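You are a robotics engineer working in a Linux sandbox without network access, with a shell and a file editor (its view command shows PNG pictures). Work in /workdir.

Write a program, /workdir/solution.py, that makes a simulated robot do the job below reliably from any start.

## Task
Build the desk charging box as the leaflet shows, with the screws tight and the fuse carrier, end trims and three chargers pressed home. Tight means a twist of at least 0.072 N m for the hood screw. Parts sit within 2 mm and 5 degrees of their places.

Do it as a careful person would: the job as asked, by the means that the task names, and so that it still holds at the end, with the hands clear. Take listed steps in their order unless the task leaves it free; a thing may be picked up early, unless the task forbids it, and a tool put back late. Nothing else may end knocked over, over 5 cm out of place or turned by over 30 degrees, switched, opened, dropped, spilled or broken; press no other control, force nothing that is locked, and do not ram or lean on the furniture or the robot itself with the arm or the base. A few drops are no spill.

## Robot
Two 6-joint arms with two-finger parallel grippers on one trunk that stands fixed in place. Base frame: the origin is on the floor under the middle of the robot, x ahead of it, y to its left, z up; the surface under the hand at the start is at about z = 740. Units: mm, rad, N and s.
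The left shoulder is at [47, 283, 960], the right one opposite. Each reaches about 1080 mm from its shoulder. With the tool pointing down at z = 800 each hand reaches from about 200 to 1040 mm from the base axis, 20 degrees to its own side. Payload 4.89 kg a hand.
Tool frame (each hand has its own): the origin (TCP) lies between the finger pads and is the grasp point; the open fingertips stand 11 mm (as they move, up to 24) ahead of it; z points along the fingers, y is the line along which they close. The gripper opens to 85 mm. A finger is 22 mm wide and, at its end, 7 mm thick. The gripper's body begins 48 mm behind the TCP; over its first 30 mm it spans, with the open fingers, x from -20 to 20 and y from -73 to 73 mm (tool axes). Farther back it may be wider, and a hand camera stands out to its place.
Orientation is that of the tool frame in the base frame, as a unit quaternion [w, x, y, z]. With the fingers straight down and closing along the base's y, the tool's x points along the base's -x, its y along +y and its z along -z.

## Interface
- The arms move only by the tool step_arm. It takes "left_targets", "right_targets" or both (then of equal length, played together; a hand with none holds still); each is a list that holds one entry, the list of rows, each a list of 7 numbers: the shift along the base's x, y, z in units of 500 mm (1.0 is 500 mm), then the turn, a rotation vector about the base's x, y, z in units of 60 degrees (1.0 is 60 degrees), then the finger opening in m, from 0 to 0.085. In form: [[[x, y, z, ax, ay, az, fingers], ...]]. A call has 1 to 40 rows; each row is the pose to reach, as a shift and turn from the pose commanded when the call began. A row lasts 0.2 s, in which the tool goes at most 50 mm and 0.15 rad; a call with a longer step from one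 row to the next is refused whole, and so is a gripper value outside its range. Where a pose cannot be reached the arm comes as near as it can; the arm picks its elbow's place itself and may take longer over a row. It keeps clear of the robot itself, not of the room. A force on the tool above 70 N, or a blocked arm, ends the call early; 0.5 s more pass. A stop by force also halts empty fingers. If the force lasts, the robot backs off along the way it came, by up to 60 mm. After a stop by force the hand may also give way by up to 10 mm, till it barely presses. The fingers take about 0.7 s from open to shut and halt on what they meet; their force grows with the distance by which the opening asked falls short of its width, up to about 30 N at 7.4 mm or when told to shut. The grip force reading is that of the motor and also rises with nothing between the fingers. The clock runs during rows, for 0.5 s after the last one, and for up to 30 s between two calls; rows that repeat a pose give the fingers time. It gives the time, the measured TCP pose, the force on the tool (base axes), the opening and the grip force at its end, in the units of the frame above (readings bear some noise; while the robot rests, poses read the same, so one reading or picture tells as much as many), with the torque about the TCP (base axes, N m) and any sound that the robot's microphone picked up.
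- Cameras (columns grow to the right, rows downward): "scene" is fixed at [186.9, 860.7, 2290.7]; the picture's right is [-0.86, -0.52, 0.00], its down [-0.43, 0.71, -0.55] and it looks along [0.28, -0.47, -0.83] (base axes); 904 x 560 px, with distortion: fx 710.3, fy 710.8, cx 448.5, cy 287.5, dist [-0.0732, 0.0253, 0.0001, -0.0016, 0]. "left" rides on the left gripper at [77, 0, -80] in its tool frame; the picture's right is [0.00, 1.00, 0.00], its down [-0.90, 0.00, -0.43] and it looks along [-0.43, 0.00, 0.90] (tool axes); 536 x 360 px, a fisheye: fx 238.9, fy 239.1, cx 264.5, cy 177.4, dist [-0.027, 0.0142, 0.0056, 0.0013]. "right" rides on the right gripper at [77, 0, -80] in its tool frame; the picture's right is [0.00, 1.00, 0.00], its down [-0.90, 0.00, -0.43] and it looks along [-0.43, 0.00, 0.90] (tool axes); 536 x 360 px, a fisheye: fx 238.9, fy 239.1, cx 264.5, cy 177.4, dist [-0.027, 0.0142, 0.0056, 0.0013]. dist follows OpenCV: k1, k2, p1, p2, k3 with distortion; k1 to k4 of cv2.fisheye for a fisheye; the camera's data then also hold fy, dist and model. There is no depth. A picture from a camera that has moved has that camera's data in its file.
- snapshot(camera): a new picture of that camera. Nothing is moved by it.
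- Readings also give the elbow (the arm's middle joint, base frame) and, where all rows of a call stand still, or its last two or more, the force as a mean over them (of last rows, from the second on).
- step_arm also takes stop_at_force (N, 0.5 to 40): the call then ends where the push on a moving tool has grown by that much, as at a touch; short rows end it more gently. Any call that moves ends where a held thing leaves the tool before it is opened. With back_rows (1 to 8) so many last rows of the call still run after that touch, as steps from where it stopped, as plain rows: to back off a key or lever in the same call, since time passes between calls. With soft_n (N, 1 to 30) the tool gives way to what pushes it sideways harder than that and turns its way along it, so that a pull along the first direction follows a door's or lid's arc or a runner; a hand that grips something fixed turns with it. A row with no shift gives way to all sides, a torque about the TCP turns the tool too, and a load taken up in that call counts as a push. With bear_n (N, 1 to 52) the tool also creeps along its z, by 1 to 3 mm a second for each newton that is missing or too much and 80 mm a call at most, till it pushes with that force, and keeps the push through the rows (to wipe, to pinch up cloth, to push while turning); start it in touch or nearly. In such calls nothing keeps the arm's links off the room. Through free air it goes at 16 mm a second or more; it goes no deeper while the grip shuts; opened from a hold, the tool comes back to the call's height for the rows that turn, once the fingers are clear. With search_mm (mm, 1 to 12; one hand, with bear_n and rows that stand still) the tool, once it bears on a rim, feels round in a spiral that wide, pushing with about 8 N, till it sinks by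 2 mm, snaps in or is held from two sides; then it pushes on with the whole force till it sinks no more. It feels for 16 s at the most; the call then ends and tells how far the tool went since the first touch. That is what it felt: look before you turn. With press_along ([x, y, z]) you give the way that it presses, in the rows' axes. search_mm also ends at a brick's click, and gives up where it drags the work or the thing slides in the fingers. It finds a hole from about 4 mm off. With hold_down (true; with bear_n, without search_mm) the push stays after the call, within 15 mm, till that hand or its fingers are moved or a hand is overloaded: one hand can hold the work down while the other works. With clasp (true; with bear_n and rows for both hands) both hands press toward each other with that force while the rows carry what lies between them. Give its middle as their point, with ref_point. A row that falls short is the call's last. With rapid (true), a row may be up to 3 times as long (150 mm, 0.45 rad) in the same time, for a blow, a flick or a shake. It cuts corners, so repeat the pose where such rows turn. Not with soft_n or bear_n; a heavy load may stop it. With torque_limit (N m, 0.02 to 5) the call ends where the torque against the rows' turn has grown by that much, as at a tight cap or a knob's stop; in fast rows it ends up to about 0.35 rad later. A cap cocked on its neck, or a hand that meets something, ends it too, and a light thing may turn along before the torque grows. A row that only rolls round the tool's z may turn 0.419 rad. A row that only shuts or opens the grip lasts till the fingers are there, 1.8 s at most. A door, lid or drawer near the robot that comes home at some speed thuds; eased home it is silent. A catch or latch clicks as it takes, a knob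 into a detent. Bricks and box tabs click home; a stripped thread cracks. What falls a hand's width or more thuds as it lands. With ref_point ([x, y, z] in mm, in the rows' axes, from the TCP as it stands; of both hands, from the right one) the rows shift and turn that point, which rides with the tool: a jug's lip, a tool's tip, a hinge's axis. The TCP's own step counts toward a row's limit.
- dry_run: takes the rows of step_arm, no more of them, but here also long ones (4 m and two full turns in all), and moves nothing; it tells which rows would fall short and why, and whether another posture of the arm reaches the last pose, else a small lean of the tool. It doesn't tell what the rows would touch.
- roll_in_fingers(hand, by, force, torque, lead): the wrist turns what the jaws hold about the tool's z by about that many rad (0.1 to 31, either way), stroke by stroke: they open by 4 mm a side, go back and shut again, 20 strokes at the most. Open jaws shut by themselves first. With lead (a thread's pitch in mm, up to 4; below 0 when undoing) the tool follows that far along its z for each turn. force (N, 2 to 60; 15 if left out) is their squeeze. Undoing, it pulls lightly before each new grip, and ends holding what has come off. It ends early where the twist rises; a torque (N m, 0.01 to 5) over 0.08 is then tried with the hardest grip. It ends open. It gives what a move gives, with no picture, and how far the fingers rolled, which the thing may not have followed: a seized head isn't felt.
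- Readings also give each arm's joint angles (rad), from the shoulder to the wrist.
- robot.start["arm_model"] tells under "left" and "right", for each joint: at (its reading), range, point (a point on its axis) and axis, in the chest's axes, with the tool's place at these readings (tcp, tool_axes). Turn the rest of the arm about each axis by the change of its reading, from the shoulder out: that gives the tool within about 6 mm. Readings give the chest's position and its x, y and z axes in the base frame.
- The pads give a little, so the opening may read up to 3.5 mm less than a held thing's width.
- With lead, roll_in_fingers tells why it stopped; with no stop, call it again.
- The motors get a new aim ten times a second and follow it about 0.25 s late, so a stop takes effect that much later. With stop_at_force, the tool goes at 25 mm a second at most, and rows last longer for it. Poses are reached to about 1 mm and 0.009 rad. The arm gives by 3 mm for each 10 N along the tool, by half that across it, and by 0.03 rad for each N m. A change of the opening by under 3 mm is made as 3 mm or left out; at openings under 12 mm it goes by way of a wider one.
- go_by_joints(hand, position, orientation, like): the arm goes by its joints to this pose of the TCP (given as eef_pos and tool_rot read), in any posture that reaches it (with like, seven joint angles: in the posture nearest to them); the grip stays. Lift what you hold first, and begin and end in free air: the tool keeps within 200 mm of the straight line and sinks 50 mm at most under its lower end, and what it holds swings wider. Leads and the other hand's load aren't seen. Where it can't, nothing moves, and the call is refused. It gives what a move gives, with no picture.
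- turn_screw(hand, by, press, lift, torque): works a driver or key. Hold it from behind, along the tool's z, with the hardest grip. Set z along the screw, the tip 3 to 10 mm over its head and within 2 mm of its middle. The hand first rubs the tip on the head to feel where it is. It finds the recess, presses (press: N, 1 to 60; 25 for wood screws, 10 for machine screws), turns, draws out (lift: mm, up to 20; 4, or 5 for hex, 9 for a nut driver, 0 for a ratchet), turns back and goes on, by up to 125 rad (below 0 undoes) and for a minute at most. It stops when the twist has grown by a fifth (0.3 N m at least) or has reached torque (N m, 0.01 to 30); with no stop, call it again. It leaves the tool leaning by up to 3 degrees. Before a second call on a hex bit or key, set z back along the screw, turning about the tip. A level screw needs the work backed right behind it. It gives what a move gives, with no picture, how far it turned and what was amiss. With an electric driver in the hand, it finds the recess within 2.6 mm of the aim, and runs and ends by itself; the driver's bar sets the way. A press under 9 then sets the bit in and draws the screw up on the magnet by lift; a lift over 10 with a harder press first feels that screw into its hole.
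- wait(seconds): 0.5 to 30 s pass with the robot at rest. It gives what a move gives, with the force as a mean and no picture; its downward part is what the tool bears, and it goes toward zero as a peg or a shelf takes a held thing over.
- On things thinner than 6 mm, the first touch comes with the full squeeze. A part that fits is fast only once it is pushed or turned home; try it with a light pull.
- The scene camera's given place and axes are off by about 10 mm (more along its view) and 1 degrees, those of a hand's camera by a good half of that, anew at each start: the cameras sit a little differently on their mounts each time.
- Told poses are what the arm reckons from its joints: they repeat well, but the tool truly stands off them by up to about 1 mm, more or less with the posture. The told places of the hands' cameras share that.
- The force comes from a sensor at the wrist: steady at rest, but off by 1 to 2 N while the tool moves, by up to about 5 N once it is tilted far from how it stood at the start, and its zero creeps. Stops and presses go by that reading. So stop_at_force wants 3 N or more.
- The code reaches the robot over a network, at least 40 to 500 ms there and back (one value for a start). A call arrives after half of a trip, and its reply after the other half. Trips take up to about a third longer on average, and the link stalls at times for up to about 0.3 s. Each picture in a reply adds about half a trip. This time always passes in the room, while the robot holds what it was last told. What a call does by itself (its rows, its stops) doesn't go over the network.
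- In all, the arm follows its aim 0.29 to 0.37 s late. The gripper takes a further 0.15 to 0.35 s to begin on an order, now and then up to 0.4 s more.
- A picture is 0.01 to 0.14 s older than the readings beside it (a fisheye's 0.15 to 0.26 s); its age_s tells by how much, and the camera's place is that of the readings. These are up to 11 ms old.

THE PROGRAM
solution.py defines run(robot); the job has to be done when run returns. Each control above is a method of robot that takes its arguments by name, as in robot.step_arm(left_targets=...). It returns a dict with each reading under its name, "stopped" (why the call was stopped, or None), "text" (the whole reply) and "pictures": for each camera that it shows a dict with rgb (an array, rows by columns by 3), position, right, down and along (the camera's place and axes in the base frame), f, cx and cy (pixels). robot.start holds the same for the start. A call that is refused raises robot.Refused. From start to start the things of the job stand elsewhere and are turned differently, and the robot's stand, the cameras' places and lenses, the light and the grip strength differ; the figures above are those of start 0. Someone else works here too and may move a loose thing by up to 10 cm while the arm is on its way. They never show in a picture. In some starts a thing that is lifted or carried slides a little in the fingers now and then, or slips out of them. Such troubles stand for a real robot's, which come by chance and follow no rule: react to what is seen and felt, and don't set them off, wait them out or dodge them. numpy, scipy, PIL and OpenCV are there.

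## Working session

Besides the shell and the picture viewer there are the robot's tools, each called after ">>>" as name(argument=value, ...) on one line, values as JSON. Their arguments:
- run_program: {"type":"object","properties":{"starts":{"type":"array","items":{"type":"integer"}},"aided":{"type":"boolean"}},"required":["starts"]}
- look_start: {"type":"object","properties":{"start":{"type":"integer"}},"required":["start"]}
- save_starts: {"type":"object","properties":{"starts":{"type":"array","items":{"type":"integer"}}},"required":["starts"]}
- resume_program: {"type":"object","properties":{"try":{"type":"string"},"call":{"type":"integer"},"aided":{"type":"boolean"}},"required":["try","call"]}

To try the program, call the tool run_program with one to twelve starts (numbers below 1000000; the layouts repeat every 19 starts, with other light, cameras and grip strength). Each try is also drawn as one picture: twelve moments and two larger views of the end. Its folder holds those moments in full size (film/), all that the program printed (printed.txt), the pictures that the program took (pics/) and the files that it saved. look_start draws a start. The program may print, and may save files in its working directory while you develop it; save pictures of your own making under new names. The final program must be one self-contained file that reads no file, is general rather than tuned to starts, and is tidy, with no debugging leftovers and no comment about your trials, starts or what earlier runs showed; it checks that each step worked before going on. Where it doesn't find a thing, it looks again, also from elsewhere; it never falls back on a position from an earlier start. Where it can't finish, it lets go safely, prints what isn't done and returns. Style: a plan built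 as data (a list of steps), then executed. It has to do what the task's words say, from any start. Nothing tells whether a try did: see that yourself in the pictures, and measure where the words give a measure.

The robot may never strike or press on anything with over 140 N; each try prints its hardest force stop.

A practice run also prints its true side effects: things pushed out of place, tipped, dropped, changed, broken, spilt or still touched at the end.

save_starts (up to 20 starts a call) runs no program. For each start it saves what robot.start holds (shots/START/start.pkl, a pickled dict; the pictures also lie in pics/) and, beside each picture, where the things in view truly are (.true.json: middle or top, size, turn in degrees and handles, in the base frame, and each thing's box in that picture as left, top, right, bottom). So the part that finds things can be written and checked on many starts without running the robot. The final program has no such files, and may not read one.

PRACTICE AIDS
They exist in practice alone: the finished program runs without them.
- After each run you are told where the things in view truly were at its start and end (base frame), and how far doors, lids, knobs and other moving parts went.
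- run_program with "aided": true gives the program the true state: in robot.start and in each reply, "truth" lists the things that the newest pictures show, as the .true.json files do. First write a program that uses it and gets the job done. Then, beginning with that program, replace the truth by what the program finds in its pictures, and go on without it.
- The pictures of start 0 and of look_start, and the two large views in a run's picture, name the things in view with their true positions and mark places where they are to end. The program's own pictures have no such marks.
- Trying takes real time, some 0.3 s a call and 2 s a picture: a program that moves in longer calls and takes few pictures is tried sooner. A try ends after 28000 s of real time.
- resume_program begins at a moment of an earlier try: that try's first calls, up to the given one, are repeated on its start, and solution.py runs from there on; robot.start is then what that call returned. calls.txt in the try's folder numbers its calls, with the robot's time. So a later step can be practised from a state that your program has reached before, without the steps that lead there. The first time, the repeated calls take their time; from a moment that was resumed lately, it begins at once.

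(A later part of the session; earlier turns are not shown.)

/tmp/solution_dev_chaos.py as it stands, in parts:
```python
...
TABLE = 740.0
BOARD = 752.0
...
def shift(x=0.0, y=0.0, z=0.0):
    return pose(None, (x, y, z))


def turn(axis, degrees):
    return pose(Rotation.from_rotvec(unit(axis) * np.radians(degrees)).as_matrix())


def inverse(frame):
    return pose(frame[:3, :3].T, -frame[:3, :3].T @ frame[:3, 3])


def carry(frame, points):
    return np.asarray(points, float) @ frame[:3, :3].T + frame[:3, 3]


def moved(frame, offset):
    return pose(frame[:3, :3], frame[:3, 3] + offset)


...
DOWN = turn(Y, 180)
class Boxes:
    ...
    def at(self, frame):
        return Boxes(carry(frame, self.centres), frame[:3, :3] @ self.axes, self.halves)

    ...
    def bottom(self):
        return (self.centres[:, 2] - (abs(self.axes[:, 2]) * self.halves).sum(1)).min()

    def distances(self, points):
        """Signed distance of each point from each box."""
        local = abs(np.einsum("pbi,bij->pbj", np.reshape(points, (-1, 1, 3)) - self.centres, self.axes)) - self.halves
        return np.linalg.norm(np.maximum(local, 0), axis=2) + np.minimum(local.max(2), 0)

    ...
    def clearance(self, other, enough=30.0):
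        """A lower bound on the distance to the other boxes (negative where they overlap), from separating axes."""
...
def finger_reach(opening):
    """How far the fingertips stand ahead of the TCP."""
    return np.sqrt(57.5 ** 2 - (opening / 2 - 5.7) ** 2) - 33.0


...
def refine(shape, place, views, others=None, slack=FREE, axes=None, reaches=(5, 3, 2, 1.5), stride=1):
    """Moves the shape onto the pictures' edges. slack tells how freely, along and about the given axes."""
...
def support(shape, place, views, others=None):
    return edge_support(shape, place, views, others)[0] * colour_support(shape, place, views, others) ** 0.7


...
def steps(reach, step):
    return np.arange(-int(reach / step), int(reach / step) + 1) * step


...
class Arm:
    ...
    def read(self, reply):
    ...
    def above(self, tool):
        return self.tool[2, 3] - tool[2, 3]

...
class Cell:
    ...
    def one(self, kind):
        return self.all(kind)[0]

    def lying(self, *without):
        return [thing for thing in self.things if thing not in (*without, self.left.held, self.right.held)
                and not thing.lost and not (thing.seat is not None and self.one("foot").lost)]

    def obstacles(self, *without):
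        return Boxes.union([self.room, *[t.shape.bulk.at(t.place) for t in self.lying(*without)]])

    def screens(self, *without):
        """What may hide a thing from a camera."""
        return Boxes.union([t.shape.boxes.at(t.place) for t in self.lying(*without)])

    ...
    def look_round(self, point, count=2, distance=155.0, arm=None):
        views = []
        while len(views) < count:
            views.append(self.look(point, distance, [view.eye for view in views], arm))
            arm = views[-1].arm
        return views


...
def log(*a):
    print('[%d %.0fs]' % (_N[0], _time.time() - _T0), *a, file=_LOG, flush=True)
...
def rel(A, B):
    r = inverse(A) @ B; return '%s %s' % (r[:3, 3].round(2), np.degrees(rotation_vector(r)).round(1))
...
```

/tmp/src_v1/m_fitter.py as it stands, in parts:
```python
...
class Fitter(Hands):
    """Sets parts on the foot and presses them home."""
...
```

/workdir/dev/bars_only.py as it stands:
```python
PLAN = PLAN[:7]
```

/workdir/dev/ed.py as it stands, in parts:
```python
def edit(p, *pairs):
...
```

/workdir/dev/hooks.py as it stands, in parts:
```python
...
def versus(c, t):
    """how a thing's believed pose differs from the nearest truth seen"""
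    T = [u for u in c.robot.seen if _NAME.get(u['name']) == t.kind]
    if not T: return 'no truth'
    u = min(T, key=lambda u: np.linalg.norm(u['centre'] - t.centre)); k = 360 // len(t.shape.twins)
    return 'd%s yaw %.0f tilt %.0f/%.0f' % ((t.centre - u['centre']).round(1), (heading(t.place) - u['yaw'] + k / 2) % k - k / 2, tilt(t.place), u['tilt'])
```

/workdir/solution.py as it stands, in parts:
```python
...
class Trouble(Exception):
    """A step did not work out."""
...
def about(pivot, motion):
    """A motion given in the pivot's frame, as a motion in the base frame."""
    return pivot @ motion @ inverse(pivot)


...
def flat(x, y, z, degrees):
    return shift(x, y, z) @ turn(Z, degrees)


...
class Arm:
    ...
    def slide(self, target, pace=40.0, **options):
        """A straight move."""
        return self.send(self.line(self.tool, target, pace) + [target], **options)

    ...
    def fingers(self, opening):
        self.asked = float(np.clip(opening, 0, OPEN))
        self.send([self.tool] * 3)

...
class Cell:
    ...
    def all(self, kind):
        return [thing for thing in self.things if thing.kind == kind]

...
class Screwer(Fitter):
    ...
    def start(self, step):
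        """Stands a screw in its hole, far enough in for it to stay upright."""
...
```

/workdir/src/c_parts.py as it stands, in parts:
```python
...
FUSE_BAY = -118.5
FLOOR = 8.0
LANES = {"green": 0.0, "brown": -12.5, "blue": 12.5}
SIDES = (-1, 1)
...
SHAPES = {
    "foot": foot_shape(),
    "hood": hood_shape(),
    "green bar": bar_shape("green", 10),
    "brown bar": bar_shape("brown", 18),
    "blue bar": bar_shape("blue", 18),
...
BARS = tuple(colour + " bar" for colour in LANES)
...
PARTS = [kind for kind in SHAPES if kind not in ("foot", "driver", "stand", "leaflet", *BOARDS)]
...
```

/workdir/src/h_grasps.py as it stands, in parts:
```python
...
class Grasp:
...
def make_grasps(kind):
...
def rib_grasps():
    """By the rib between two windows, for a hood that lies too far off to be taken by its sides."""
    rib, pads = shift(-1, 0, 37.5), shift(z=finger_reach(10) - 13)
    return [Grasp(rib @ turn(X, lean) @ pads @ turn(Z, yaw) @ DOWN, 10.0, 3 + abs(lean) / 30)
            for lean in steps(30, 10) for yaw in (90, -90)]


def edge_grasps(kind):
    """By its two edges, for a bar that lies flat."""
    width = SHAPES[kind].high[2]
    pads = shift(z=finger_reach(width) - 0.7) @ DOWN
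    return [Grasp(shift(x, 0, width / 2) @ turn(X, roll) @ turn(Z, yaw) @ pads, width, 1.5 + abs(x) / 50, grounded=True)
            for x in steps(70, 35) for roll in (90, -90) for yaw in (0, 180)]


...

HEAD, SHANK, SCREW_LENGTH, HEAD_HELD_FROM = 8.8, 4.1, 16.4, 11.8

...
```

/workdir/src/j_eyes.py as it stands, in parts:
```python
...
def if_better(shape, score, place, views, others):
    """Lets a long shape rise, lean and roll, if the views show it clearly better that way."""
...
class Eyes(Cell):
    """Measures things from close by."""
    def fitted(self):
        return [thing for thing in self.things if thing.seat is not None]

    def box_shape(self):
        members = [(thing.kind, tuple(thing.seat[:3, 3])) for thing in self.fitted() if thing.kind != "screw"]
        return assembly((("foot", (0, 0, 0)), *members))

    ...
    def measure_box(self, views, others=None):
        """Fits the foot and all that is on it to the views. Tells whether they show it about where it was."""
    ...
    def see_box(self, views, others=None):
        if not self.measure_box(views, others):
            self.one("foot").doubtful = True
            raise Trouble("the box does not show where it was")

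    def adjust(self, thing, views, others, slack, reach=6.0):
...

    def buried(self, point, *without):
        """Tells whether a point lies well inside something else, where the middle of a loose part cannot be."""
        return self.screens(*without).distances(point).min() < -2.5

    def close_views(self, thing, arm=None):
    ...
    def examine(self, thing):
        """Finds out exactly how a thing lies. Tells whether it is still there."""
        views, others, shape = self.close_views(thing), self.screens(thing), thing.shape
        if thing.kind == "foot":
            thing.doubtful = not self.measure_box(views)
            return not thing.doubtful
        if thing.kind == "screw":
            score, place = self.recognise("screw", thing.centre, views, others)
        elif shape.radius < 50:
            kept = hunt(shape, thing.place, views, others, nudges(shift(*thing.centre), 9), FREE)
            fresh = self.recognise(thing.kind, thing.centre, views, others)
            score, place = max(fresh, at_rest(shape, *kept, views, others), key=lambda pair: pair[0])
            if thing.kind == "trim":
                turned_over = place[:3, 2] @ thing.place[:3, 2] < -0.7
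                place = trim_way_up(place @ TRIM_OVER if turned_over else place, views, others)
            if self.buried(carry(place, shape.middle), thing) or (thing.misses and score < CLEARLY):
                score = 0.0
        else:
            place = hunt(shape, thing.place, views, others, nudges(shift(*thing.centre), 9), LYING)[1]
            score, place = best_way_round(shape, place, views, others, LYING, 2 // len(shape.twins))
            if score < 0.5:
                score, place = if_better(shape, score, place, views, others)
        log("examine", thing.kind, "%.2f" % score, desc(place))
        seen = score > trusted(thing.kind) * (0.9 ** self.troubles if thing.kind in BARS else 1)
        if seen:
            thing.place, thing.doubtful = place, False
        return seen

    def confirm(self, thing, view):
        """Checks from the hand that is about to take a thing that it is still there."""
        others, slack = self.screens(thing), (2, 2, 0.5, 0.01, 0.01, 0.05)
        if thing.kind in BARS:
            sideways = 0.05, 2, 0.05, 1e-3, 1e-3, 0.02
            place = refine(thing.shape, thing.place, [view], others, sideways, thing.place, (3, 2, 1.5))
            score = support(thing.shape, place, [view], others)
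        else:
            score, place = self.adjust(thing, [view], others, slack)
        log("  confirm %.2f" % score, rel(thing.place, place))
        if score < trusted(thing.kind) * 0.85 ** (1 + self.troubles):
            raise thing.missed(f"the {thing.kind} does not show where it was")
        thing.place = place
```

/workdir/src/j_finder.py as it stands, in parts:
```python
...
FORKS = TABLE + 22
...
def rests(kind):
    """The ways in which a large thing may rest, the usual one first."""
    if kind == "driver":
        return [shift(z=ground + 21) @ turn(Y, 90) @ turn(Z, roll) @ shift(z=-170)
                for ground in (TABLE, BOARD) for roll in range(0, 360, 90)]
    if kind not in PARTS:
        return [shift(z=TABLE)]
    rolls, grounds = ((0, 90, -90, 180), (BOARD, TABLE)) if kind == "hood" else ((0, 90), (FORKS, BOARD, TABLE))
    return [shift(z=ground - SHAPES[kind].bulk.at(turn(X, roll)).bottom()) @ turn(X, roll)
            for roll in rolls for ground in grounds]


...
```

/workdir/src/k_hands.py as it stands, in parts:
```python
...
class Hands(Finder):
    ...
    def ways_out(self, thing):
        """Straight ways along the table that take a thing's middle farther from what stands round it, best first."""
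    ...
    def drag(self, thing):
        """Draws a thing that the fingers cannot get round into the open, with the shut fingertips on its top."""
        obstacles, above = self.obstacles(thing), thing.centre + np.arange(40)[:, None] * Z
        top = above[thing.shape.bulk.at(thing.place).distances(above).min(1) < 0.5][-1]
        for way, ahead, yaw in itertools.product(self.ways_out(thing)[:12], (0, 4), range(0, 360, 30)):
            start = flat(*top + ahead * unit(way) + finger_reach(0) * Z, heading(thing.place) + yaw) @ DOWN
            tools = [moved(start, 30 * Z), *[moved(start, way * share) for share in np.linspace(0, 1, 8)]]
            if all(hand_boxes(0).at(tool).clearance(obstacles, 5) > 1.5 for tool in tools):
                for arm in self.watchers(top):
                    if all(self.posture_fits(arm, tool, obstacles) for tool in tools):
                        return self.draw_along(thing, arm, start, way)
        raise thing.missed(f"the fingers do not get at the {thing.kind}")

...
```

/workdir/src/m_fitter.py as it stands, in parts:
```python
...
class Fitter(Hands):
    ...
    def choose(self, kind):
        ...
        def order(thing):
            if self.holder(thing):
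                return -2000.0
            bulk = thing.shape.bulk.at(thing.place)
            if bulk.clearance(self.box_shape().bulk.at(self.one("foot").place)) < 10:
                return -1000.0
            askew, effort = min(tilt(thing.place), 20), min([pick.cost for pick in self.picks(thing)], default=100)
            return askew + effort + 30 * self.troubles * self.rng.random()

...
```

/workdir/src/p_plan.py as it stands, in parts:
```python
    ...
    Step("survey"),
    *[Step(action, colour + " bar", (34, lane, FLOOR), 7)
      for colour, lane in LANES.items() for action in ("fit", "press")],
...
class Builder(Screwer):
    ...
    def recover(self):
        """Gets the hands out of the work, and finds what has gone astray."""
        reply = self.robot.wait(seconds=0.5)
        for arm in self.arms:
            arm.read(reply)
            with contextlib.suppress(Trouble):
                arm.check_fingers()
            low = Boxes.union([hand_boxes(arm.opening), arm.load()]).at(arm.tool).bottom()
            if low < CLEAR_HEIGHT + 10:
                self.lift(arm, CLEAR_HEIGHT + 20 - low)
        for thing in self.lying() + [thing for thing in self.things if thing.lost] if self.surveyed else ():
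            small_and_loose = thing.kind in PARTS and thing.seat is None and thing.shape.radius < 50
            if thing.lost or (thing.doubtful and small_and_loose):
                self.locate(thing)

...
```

```bash
cd /workdir; cp -r src /tmp/src_v2; cat > /tmp/e1.py <<'E'
exec(open('/workdir/dev/ed.py').read())
edit('/workdir/src/c_parts.py',
 ('FLOOR = 8.0\n','FLOOR, RIBS = 8.0, 14.7\nBAR_MIDDLE = 34\n'))
edit('/workdir/src/p_plan.py',
 ('(34, lane, FLOOR)','(BAR_MIDDLE, lane, FLOOR)'),
 ('''        for thing in self.lying() + [thing for thing in self.things if thing.lost] if self.surveyed else ():
''','''        self.one("foot").doubtful = True
        for thing in self.lying() + [thing for thing in self.things if thing.lost] if self.surveyed else ():
'''))
edit('/workdir/src/j_finder.py',
 ('''    rolls, grounds = ((0, 90, -90, 180), (BOARD, TABLE)) if kind == "hood" else ((0, 90), (FORKS, BOARD, TABLE))
''','''    rolls = (0, 90, -90, 180) if kind == "hood" else (0, 90)
    grounds = (BOARD, TABLE) if kind == "hood" else (FORKS, BOARD, TABLE, TABLE + RIBS)
'''))
edit('/workdir/src/j_eyes.py',
 ('''    def buried(self, point, *without):''','''    def on_box(self, thing):
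        """Tells whether a loose part lies on the box or close beside it."""
        box = self.box_shape().bulk.at(self.one("foot").place)
        return thing.kind in PARTS and thing.shape.bulk.at(thing.place).clearance(box) < 10

    def in_lane(self, bar, views, others):
        """Support and pose of a bar that has dropped into a free lane. It may lean there: the fingers right it."""
        foot, shape, trials = self.one("foot").place, bar.shape, []
        taken = [thing.seat[1, 3] for thing in self.fitted() if thing.kind in BARS]
        for lane, lean in itertools.product([lane for lane in LANES.values() if lane not in taken], steps(24, 8)):
            place = foot @ shift(BAR_MIDDLE, lane, FLOOR + 3.3) @ turn(X, lean) @ shift(z=-3)
            place = refine(shape, place, views, others, (1, 0.3, 0.3, 0.02, 1e-3, 1e-3), foot, (2, 1.5))
            trials.append((support(shape, place, views, others), carry(inverse(foot) @ place, shape.middle)))
        score, (x, y, _) = max(trials, key=lambda pair: pair[0])
        log("  lane %.2f" % score, round(x, 1), round(y, 1))
        return score, foot @ shift(x, y, FLOOR)

    def buried(self, point, *without):'''),
 ('''        views, others, shape = self.close_views(thing), self.screens(thing), thing.shape
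        if thing.kind == "foot":
            thing.doubtful = not self.measure_box(views)
            return not thing.doubtful
''','''        views, shape, dropped_in = self.close_views(thing), thing.shape, thing.kind in BARS and self.on_box(thing)
        if thing.kind == "foot":
            thing.doubtful = not self.measure_box(views)
            return not thing.doubtful
        if dropped_in:
            views += self.look_round(thing.centre, 2, 170)
            self.measure_box(views)
        others = self.screens(thing)
'''),
 ('''                score, place = if_better(shape, score, place, views, others)
''','''                score, place = if_better(shape, score, place, views, others)
            if dropped_in:
                log("  free %.2f" % score, rel(self.one("foot").place, place))
                lane = self.in_lane(thing, views, others)
                score, place = lane if lane[0] > 0.8 * score else (score, place)
'''),
 ('''        if thing.kind in BARS:
            sideways''','''        if thing.kind in BARS and self.on_box(thing):
            return
        if thing.kind in BARS:
            sideways'''))
edit('/workdir/src/m_fitter.py',
 ('''            bulk = thing.shape.bulk.at(thing.place)
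            if bulk.clearance(self.box_shape().bulk.at(self.one("foot").place)) < 10:
''','''            if self.on_box(thing):
'''))
edit('/workdir/src/h_grasps.py',
 (('def edge_grasps(kind):','HEAD, SHANK, SCREW_LENGTH'),'''def shallow_grasps(kind):
    """With the fingertips on the ground: for a bar that lies flat, or that stands sunk in the wrong lane."""
    height, grasps = SHAPES[kind].high[2], []
    for x, yaw in itertools.product(steps(70, 35), (0, 180)):
        pads = turn(Z, yaw) @ shift(z=finger_reach(height) - 0.7) @ DOWN
        grasps += [Grasp(shift(x, 0, height / 2) @ turn(X, roll) @ pads, height, 1.5 + abs(x) / 50, grounded=True)
                   for roll in (90, -90)]
        pads = turn(Z, yaw) @ shift(z=finger_reach(5) - 2.6) @ DOWN
        grasps.append(Grasp(shift(x, 0, height) @ pads, 5.0, 1.5 + abs(x) / 50, grounded=True))
    return grasps


@functools.cache
def grasps_of(kind):
    return make_grasps(kind) + (rib_grasps() if kind == "hood" else shallow_grasps(kind) if kind in BARS else [])


'''))
E
cat dev/ed.py; python3 /tmp/e1.py; sed -n 70,92p src/h_grasps.py; cat src/n_screwer.py
```

```text
def edit(p, *pairs):
    p='/workdir/'+p; s=open(p).read()
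    for a,b in pairs:
        if isinstance(a,tuple):
            i=s.index(a[0]); j=s.index(a[1],i+1) if a[1] else len(s); s=s[:i]+b+s[j:]
        else:
            assert s.count(a)>=1,(p,a); s=s.replace(a,b)
    open(p,'w').write(s)


def edge_grasps(kind):
    """By its two edges, for a bar that lies flat."""
    width = SHAPES[kind].high[2]
    pads = shift(z=finger_reach(width) - 0.7) @ DOWN
    return [Grasp(shift(x, 0, width / 2) @ turn(X, roll) @ turn(Z, yaw) @ pads, width, 1.5 + abs(x) / 50, grounded=True)
            for x in steps(70, 35) for roll in (90, -90) for yaw in (0, 180)]


@functools.cache
def grasps_of(kind):
    return make_grasps(kind) + (rib_grasps() if kind == "hood" else edge_grasps(kind) if kind in BARS else [])


HEAD, SHANK, SCREW_LENGTH, HEAD_HELD_FROM = 8.8, 4.1, 16.4, 11.8


def head_grasps():
    """From above a screw, with its head off the middle of the pads so that they keep clear of the hood's pin."""
    return [Grasp(turn(Z, roll) @ shift(3.5, 0, HEAD_HELD_FROM + 0.8 * on_board + finger_reach(HEAD)) @ flip @ DOWN,
                  HEAD, 0.1 * (roll % 180 != 90) + 0.1 * (flip is HALF_TURN) + on_board, on_board)
            for on_board in (False, True) for roll in range(0, 360, 30) for flip in (np.eye(4), HALF_TURN)]


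# ---------------------------------------------------------------- screws and driver

HOOD_TOP = FLOOR + 39
SCREW_STARTED, SCREW_HOME = 6.0, 12.0   # depths of a screw's tip under the hood's top
BIT_TIP, STAND_TOP = 5.5, 70.0
TIGHT = 0.072


class Screwer(Fitter):
    """Starts the screws with the fingers and tightens them with the driver."""

    driver_home = None  # the driver's pose in its stand

    def find_hole(self, hole, radius, views, others):
        spot = dark_spot(hole, radius, views, others)
        log("  hole", None if spot is None else (spot - hole[:3, 3]).round(1))
        return hole if spot is None else pose(hole[:3, :3], spot)

    def stir(self, arm, radius):
        """Under a light push, moves the held screw round in small circles and rolls it to and fro."""
        axis, angles = arm.tool @ inverse(arm.grip), np.linspace(0, 4 * np.pi, 17)
        circles = [moved(about(axis, turn(Z, 20 * np.sin(a / 2))) @ arm.tool,
                         radius * np.array([np.cos(a), np.sin(a), 0]))
                   for a in angles]
        arm.bear(4, [*circles, arm.tool, arm.tool])

    def stands_in(self, screw, mouth):
        """Notes it if a screw that was thought to be loose stands in this hole."""
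        tip = carry(inverse(self.one("foot").place @ mouth), screw.place[:3, 3])
        if screw in self.lying() and tilt(screw.place) < 15 and np.hypot(*tip[:2]) < 5 and tip[2] < 1 - SCREW_STARTED:
            screw.seat = mouth @ shift(z=max(tip[2], -SCREW_HOME))
            self.place_box(self.one("foot").place)
        return screw.seat is not None

    def start(self, step):
        """Stands a screw in its hole, far enough in for it to stay upright."""
        foot, screw, mouth = self.one("foot"), self.choose("screw"), shift(*step.seat[:2], HOOD_TOP)
        self.locate(foot)
        if self.stands_in(screw, mouth):
            return
        started, side, before = mouth @ shift(z=-7), np.sign(step.seat[1]), foot.place
        ways = [(grasp, foot.place @ started @ turn(Z, 90 * side - np.degrees(np.arctan2(*grasp.tool[1::-1, 3]))))
                for grasp in head_grasps()]
        hold = self.fetch(screw, self.holds(screw, ways))
        arm, attitude = hold.arm, pose((inverse(before) @ hold.target)[:3, :3])

        def tool_for(point):
            return moved(foot.place @ attitude, point - foot.place[:3, 3]) @ arm.grip

        self.go(arm, tool_for(carry(foot.place @ mouth, 14 * Z)))
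        views, carried = self.look_past(arm)
        self.see_box(views, carried)
        hole = self.find_hole(foot.place @ mouth, 2.8, views, carried)
        beside = carry(hole, (0, 7.5 * side, 0))
        arm.slide(tool_for(beside + 5 * Z), pace=10)
        if not arm.feel(tool_for(beside - 5 * Z), pace=1):
            raise Trouble("the screw's tip does not find the hood")
        log("  probe", (arm.tool - tool_for(beside))[:3, 3].round(1))
        arm.grip = shift(z=(arm.tool - tool_for(beside))[2, 3]) @ arm.grip
        for _ in range(4):
            arm.send([*arm.line(arm.tool, moved(arm.tool, 8 * Z), 4), tool_for(carry(hole, 13 * Z))])
            hole = self.find_hole(hole, 2.8, *self.look_past(arm))
            goal = tool_for(hole[:3, 3])
            arm.settle(moved(goal, 2 * Z), within=0.5)
            arm.feel(moved(goal, -11 * Z), pace=1)
            log("  touch", (arm.tool - goal)[:3, 3].round(1))
            for radius in (1.2, 1.8):
                if -arm.above(goal) < SCREW_STARTED:
                    self.stir(arm, radius)
                    log("  stirred", (arm.tool - goal)[:3, 3].round(1), arm.force)
            if -arm.above(goal) > SCREW_STARTED:
                self.let_go(arm, 3.0)
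                screw.place = foot.place @ started
                self.see_screw(screw, self.close_views(screw, arm), Boxes())
                screw.seat, screw.doubtful = started, False
                return
        raise Trouble("the screw does not go into its hole")

    def see_screw(self, screw, views, carried):
        """Where the head of a screw that should stand in its hole is."""
        seen = glints(carry(screw.place, 13 * Z), 11, views, Boxes.union([carried, self.screens(screw)]))
        score, found = fit_screw(screw.place, seen, (3, 3, 0.01, 1e-3, 1e-3, 1e-3))
        log("HEAD %.2f" % score, rel(screw.place, found))
        if score < 0.55 or gap(screw.place, found)[0] > 5:
            screw.seat, screw.doubtful = None, True
            raise Trouble("the screw does not stand in its hole")
        return found[:2, 3]

    # ---- the driver

    def driving(self, arm, grip, screw):
        """The handiest pose of the driver with its tip on the hood's top at this screw, or None."""
        obstacles, trials = self.obstacles(self.one("driver")), []
        for yaw in range(0, 360, 15):
            place = flat(*screw.place[:2, 3], TABLE + HOOD_TOP - BIT_TIP, yaw)
            tools = place @ grip, moved(place @ grip, 40 * Z)
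            if (all(self.posture_fits(arm, tool, obstacles, 15) for tool in tools)
                    and hand_boxes(OPEN).at(tools[0]).clearance(obstacles) > 15):
                joints = arm.solve(tools[1])
                trials.append((abs(joints[2] - 1.5) + abs(joints[4] - np.pi / 2) + 0.3 * abs(joints[5]), place))
        return min(trials, key=lambda trial: trial[0])[1] if trials else None

    def take_driver(self, screw):
        """Takes the driver with a hold that reaches this screw, and as many of the others as can be."""
        driver = self.one("driver")
        self.locate(self.one("stand"))
        self.locate(driver)
        if self.driver_home is None:
            self.driver_home = turn(Z, heading(inverse(self.one("stand").place) @ driver.place))
        holds = []
        for arm, grasp in itertools.product(self.arms, driver_grasps()):
            missed = [other for other in self.all("screw") if self.driving(arm, grasp.tool, other) is None]
            stretched = arm.solve(moved(driver.place @ grasp.tool, 105 * Z)) is None
            if screw not in missed:
                holds.append(Pick(arm, grasp, 7.0, grasp.cost + 3 * len(missed) + stretched))
        return self.fetch(driver, cheapest(holds)).arm

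    def tighten(self, step):
        """Runs a started screw home. The driver starts when it is pushed and clicks when the screw is tight."""
        screw, arm = self.seated(step), self.driver_hand()
        self.locate(self.one("foot"))
        if arm is None or self.troubles > 1 or self.driving(arm, arm.grip, screw) is None:
            self.free_hands()
            arm = self.take_driver(screw)
        place = self.driving(arm, arm.grip, screw)
        if place is None:
            raise Trouble("the driver does not reach the screw")
        self.go(arm, moved(place, 38 * Z) @ arm.grip)
        views, carried = self.look_past(arm)
        self.see_box(views, carried)
        place[:2, 3] = self.see_screw(screw, views, carried)
        arm.slide(moved(place, 14 * Z) @ arm.grip, pace=8)
        self.check_hold(arm)
        arm.settle(moved(place, 14 * Z) @ arm.grip)
        goal, idle = place @ arm.grip, arm.torque[2]
        arm.feel(moved(goal, -2 * Z), pace=1)
        log("  touch", (arm.tool - goal)[:3, 3].round(1))
        first = arm.tool
        for radius in (0, 0, 0, 1.5, 2.5, 3.5):
            self.jiggle(arm, radius, 14) if radius else arm.bear(14)
            log("  drive", (arm.tool - goal)[:3, 3].round(1), arm.force, arm.torque[2] - idle)
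            if "click" in arm.text:
                break
        tight = arm.torque[2] - idle > TIGHT and arm.above(goal) < 2.5
        screw.seat = shift(*step.seat[:2], max(screw.seat[2, 3] + arm.above(first), step.seat[2]))
        self.draw_out(arm, idle)
        self.place_box(self.one("foot").place)
        if not tight:
            raise Trouble("the screw did not come tight")
        screw.seat, screw.fast = shift(*step.seat), True

    def draw_out(self, arm, idle):
        """Takes the push and then the twist off the bit, so that it leaves the screw without lifting the box."""
        arm.slide(moved(arm.tool, 0.3 * Z))
        log("  eased", arm.force, arm.torque[2] - idle)
        for _ in range(8):
            if arm.torque[2] - idle < 0.04:
                break
            arm.send([about(arm.tool @ inverse(arm.grip), turn(Z, 0.7)) @ arm.tool] * 2)
            log("  untwist", arm.force, arm.torque[2] - idle)
        arm.slide(moved(arm.tool, 6 * Z), pace=1)
        log("  out", arm.force, arm.torque[2] - idle)
        arm.slide(moved(arm.tool, 20 * Z), pace=10)

    def driver_hand(self):
        """The hand that holds the driver from behind, or None."""
        arm = self.holder(self.one("driver"))
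        return arm if arm and tilt(arm.grip) > 135 else None

    def driver_stowed(self):
        driver = self.one("driver")
        return (driver in self.lying() and tilt(driver.place) < 10
                and np.linalg.norm(driver.place[:3, 3] - self.one("stand").place[:3, 3]) < 10)

    def free_hands(self):
        if self.driver_hand():
            self.stow_driver()
        super().free_hands()

    def stow_driver(self, _step=None):
        """Stands the driver in its stand as it stood."""
        driver, stand = self.one("driver"), self.one("stand")
        self.locate(stand)
        ways = [(grasp, stand.place @ self.driver_home) for grasp in driver_grasps()]
        arm, depth = self.driver_hand() or self.fetch(driver, self.holds(driver, ways)).arm, STAND_TOP - BIT_TIP
        ways = [self.driver_home @ turn(Z, yaw) for yaw in (0, 10, -10, 20, -20)]
        home = next((way for height in (depth + 20, depth + 12) for way in ways
                     if arm.solve(moved(stand.place @ way @ arm.grip, height * Z)) is not None), ways[0])
        self.go(arm, moved(stand.place @ home @ arm.grip, (depth + 12) * Z))
        views, carried = self.look_past(arm)
        score, place = hunt(stand.shape, stand.place, views, Boxes.union([self.screens(stand), carried]),
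                            nudges(stand.place, 9), ON_TABLE)
        log("  stand %.2f" % score, rel(stand.place, place))
        if score < 0.6 * trusted("stand"):
            stand.doubtful = True
            raise Trouble("the stand does not show where it was")
        stand.place = place
        hole = self.find_hole(stand.place @ shift(z=STAND_TOP), 4.0, views, carried)
        goal = hole @ shift(z=-STAND_TOP) @ home @ arm.grip
        arm.settle(moved(goal, (depth + 4) * Z))
        arm.feel(moved(goal, -4 * Z), pace=3)
        log("  touch", (arm.tool - goal)[:3, 3].round(1), arm.force)
        for radius in (1.5, 2.5):
            if arm.above(goal) > 6:
                self.jiggle(arm, radius)
                arm.feel(moved(arm.tool, -(arm.above(goal) + 4) * Z), pace=3)
                log("  jiggled", (arm.tool - goal)[:3, 3].round(1), arm.force)
        if arm.above(goal) > 6:
            arm.slide(moved(goal, (depth + 12) * Z), pace=10)
            raise Trouble("the driver does not go into its stand")
        self.let_go(arm, 7.0)
        self.locate(driver)Traceback (most recent call last):
  File "/tmp/e1.py", line 2, in <module>
    edit('/workdir/src/c_parts.py',
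    ~~~~^^^^^^^^^^^^^^^^^^^^^^^^^^^
     ('FLOOR = 8.0\n','FLOOR, RIBS = 8.0, 14.7\nBAR_MIDDLE = 34\n'))
     ^^^^^^^^^^^^^^^^^^^^^^^^^^^^^^^^^^^^^^^^^^^^^^^^^^^^^^^^^^^^^^^
  File "<string>", line 2, in edit
FileNotFoundError: [Errno 2] No such file or directory: '/workdir//workdir/src/c_parts.py'
```

```bash
cd /workdir; sed -i "s#'/workdir/src/#'src/#" /tmp/e1.py; python3 - <<'E'
s=open('/tmp/e1.py').read()
a=s.index(""",
 ('''        for thing in self.lying() + [thing"""); b=s.index("edit('src/j_finder.py'")
s=s[:a]+")\n"+s[b:]
s=s.replace("""            self.measure_box(views)
        others""","""            self.one("foot").doubtful |= not self.measure_box(views)
        others""")
s+='''
edit('src/k_hands.py',
 ("""        obstacles, above = self.obstacles(thing), thing.centre + np.arange(40)[:, None] * Z
        top = above[thing.shape.bulk.at(thing.place).distances(above).min(1) < 0.5][-1]
        for way, ahead, yaw in itertools.product(self.ways_out(thing)[:12], (0, 4), range(0, 360, 30)):
""","""        obstacles, above = self.obstacles(thing), thing.centre + np.arange(40)[:, None] * Z
        top = above[thing.shape.bulk.at(thing.place).distances(above).min(1) < 0.5][-1]
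        on_foot = self.on_box(thing) and thing.shape.bulk.at(thing.place).bottom() > TABLE + FLOOR / 2
        for way, ahead, yaw in itertools.product([] if on_foot else self.ways_out(thing)[:12], (0, 4), range(0, 360, 30)):
"""),
 ("""            thing.place = moved(thing.place, way)
""","""            thing.place, thing.lost = moved(thing.place, way / 2), True
"""))
'''
open('/tmp/e1.py','w').write(s)
E
python3 /tmp/e1.py; diff -r /tmp/src_v2 src | head -120; awk 'length>120{print FILENAME": "FNR}' src/*.py
```

```text
diff -r /tmp/src_v2/c_parts.py src/c_parts.py
9c9,10
< FLOOR = 8.0
---
> FLOOR, RIBS = 8.0, 14.7
> BAR_MIDDLE = 34
diff -r /tmp/src_v2/h_grasps.py src/h_grasps.py
72,77c72,81
< def edge_grasps(kind):
<     """By its two edges, for a bar that lies flat."""
<     width = SHAPES[kind].high[2]
<     pads = shift(z=finger_reach(width) - 0.7) @ DOWN
<     return [Grasp(shift(x, 0, width / 2) @ turn(X, roll) @ turn(Z, yaw) @ pads, width, 1.5 + abs(x) / 50, grounded=True)
<             for x in steps(70, 35) for roll in (90, -90) for yaw in (0, 180)]
---
> def shallow_grasps(kind):
>     """With the fingertips on the ground: for a bar that lies flat, or that stands sunk in the wrong lane."""
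>     height, grasps = SHAPES[kind].high[2], []
>     for x, yaw in itertools.product(steps(70, 35), (0, 180)):
>         pads = turn(Z, yaw) @ shift(z=finger_reach(height) - 0.7) @ DOWN
>         grasps += [Grasp(shift(x, 0, height / 2) @ turn(X, roll) @ pads, height, 1.5 + abs(x) / 50, grounded=True)
>                    for roll in (90, -90)]
>         pads = turn(Z, yaw) @ shift(z=finger_reach(5) - 2.6) @ DOWN
>         grasps.append(Grasp(shift(x, 0, height) @ pads, 5.0, 1.5 + abs(x) / 50, grounded=True))
>     return grasps
82c86
<     return make_grasps(kind) + (rib_grasps() if kind == "hood" else edge_grasps(kind) if kind in BARS else [])
---
>     return make_grasps(kind) + (rib_grasps() if kind == "hood" else shallow_grasps(kind) if kind in BARS else [])
diff -r /tmp/src_v2/j_eyes.py src/j_eyes.py
139a140,156
>     def on_box(self, thing):
>         """Tells whether a loose part lies on the box or close beside it."""
>         box = self.box_shape().bulk.at(self.one("foot").place)
>         return thing.kind in PARTS and thing.shape.bulk.at(thing.place).clearance(box) < 10
> 
>     def in_lane(self, bar, views, others):
>         """Support and pose of a bar that has dropped into a free lane. It may lean there: the fingers right it."""
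>         foot, shape, trials = self.one("foot").place, bar.shape, []
>         taken = [thing.seat[1, 3] for thing in self.fitted() if thing.kind in BARS]
>         for lane, lean in itertools.product([lane for lane in LANES.values() if lane not in taken], steps(24, 8)):
>             place = foot @ shift(BAR_MIDDLE, lane, FLOOR + 3.3) @ turn(X, lean) @ shift(z=-3)
>             place = refine(shape, place, views, others, (1, 0.3, 0.3, 0.02, 1e-3, 1e-3), foot, (2, 1.5))
>             trials.append((support(shape, place, views, others), carry(inverse(foot) @ place, shape.middle)))
>         score, (x, y, _) = max(trials, key=lambda pair: pair[0])
>         log("  lane %.2f" % score, round(x, 1), round(y, 1))
>         return score, foot @ shift(x, y, FLOOR)
> 
161c178
<         views, others, shape = self.close_views(thing), self.screens(thing), thing.shape
---
>         views, shape, dropped_in = self.close_views(thing), thing.shape, thing.kind in BARS and self.on_box(thing)
164a182,185
>         if dropped_in:
>             views += self.look_round(thing.centre, 2, 170)
>             self.one("foot").doubtful |= not self.measure_box(views)
>         others = self.screens(thing)
180a202,205
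>             if dropped_in:
>                 log("  free %.2f" % score, rel(self.one("foot").place, place))
>                 lane = self.in_lane(thing, views, others)
>                 score, place = lane if lane[0] > 0.8 * score else (score, place)
189a215,216
>         if thing.kind in BARS and self.on_box(thing):
>             return
diff -r /tmp/src_v2/j_finder.py src/j_finder.py
25c25,26
<     rolls, grounds = ((0, 90, -90, 180), (BOARD, TABLE)) if kind == "hood" else ((0, 90), (FORKS, BOARD, TABLE))
---
>     rolls = (0, 90, -90, 180) if kind == "hood" else (0, 90)
>     grounds = (BOARD, TABLE) if kind == "hood" else (FORKS, BOARD, TABLE, TABLE + RIBS)
diff -r /tmp/src_v2/k_hands.py src/k_hands.py
333c333,334
<         for way, ahead, yaw in itertools.product(self.ways_out(thing)[:12], (0, 4), range(0, 360, 30)):
---
>         on_foot = self.on_box(thing) and thing.shape.bulk.at(thing.place).bottom() > TABLE + FLOOR / 2
>         for way, ahead, yaw in itertools.product([] if on_foot else self.ways_out(thing)[:12], (0, 4), range(0, 360, 30)):
350c351
<             thing.place = moved(thing.place, way)
---
>             thing.place, thing.lost = moved(thing.place, way / 2), True
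diff -r /tmp/src_v2/m_fitter.py src/m_fitter.py
21,22c21
<             bulk = thing.shape.bulk.at(thing.place)
<             if bulk.clearance(self.box_shape().bulk.at(self.one("foot").place)) < 10:
---
>             if self.on_box(thing):
diff -r /tmp/src_v2/p_plan.py src/p_plan.py
25c25
<     *[Step(action, colour + " bar", (34, lane, FLOOR), 7)
---
>     *[Step(action, colour + " bar", (BAR_MIDDLE, lane, FLOOR), 7)
src/k_hands.py: 334
src/m_fitter.py: 151
```

```bash
cd /workdir; cat > /tmp/e2.py <<'E'
exec(open('/workdir/dev/ed.py').read())
edit('src/j_eyes.py',
 (('    def on_box(self, thing):','    def in_lane('),'''    def over_foot(self, thing):
        foot = self.one("foot")
        return (abs(carry(inverse(foot.place), thing.centre)) < foot.shape.high)[:2].all()

'''),
 ('self.on_box(thing)','self.over_foot(thing)'))
edit('src/m_fitter.py',
 ('''            if self.on_box(thing):
''','''            bulk = thing.shape.bulk.at(thing.place)
            if bulk.clearance(self.box_shape().bulk.at(self.one("foot").place)) < 10:
'''))
edit('src/k_hands.py',
 (('        on_foot = self.on_box','            start = flat('),'''        ways = [] if self.over_foot(thing) else self.ways_out(thing)[:12]
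        for way, ahead, yaw in itertools.product(ways, (0, 4), range(0, 360, 30)):
'''))
E
python3 /tmp/e2.py; cat > dev/chaos2.py <<'E'
# practice only: lets bars go over the foot, to exercise the recovery
_CH = dict(rng=None, n=collections.Counter())
_aim = Fitter.aim
def _caim(self, arm, seat, mate, height):
    if _CH['rng'] is None: _CH['rng'] = np.random.default_rng(int(self.robot.start['pictures']['left']['rgb'][::7, ::7].sum()))
    rng, t = _CH['rng'], arm.held
    if t.kind not in BARS or _CH['n'][t.kind] >= 1:
        return _aim(self, arm, seat, mate, height)
    _CH['n'][t.kind] += 1
    k = rng.choice((0.3, 1, 2.5)); F = self.one('foot').place
    arm.slide(moved(about(arm.tool, turn(Z, rng.normal() * 3 * k)) @ arm.tool, F[:3, :3] @ (rng.normal() * 6 * k, rng.normal() * 8 * k ** .5, rng.uniform(0, 30))))
    arm.held = None; arm.fingers(arm.width + 14)
    t.place, t.lost = arm.tool @ inverse(arm.grip), True
    log('CHAOS', t.kind, rel(F, t.place))
    raise Trouble(f"the {t.kind} was released (test)")
Fitter.aim = _caim
_examine = Eyes.examine
def _cexamine(self, thing):
    r = _examine(self, thing)
    if thing.kind in BARS: log('  TRUTH', versus(self, thing))
    return r
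Eyes.examine = _cexamine
E
dev/build.sh dev/hooks.py dev/full.py dev/chaos2.py dev/bars_only.py
```

```text
3120 solution.py
```

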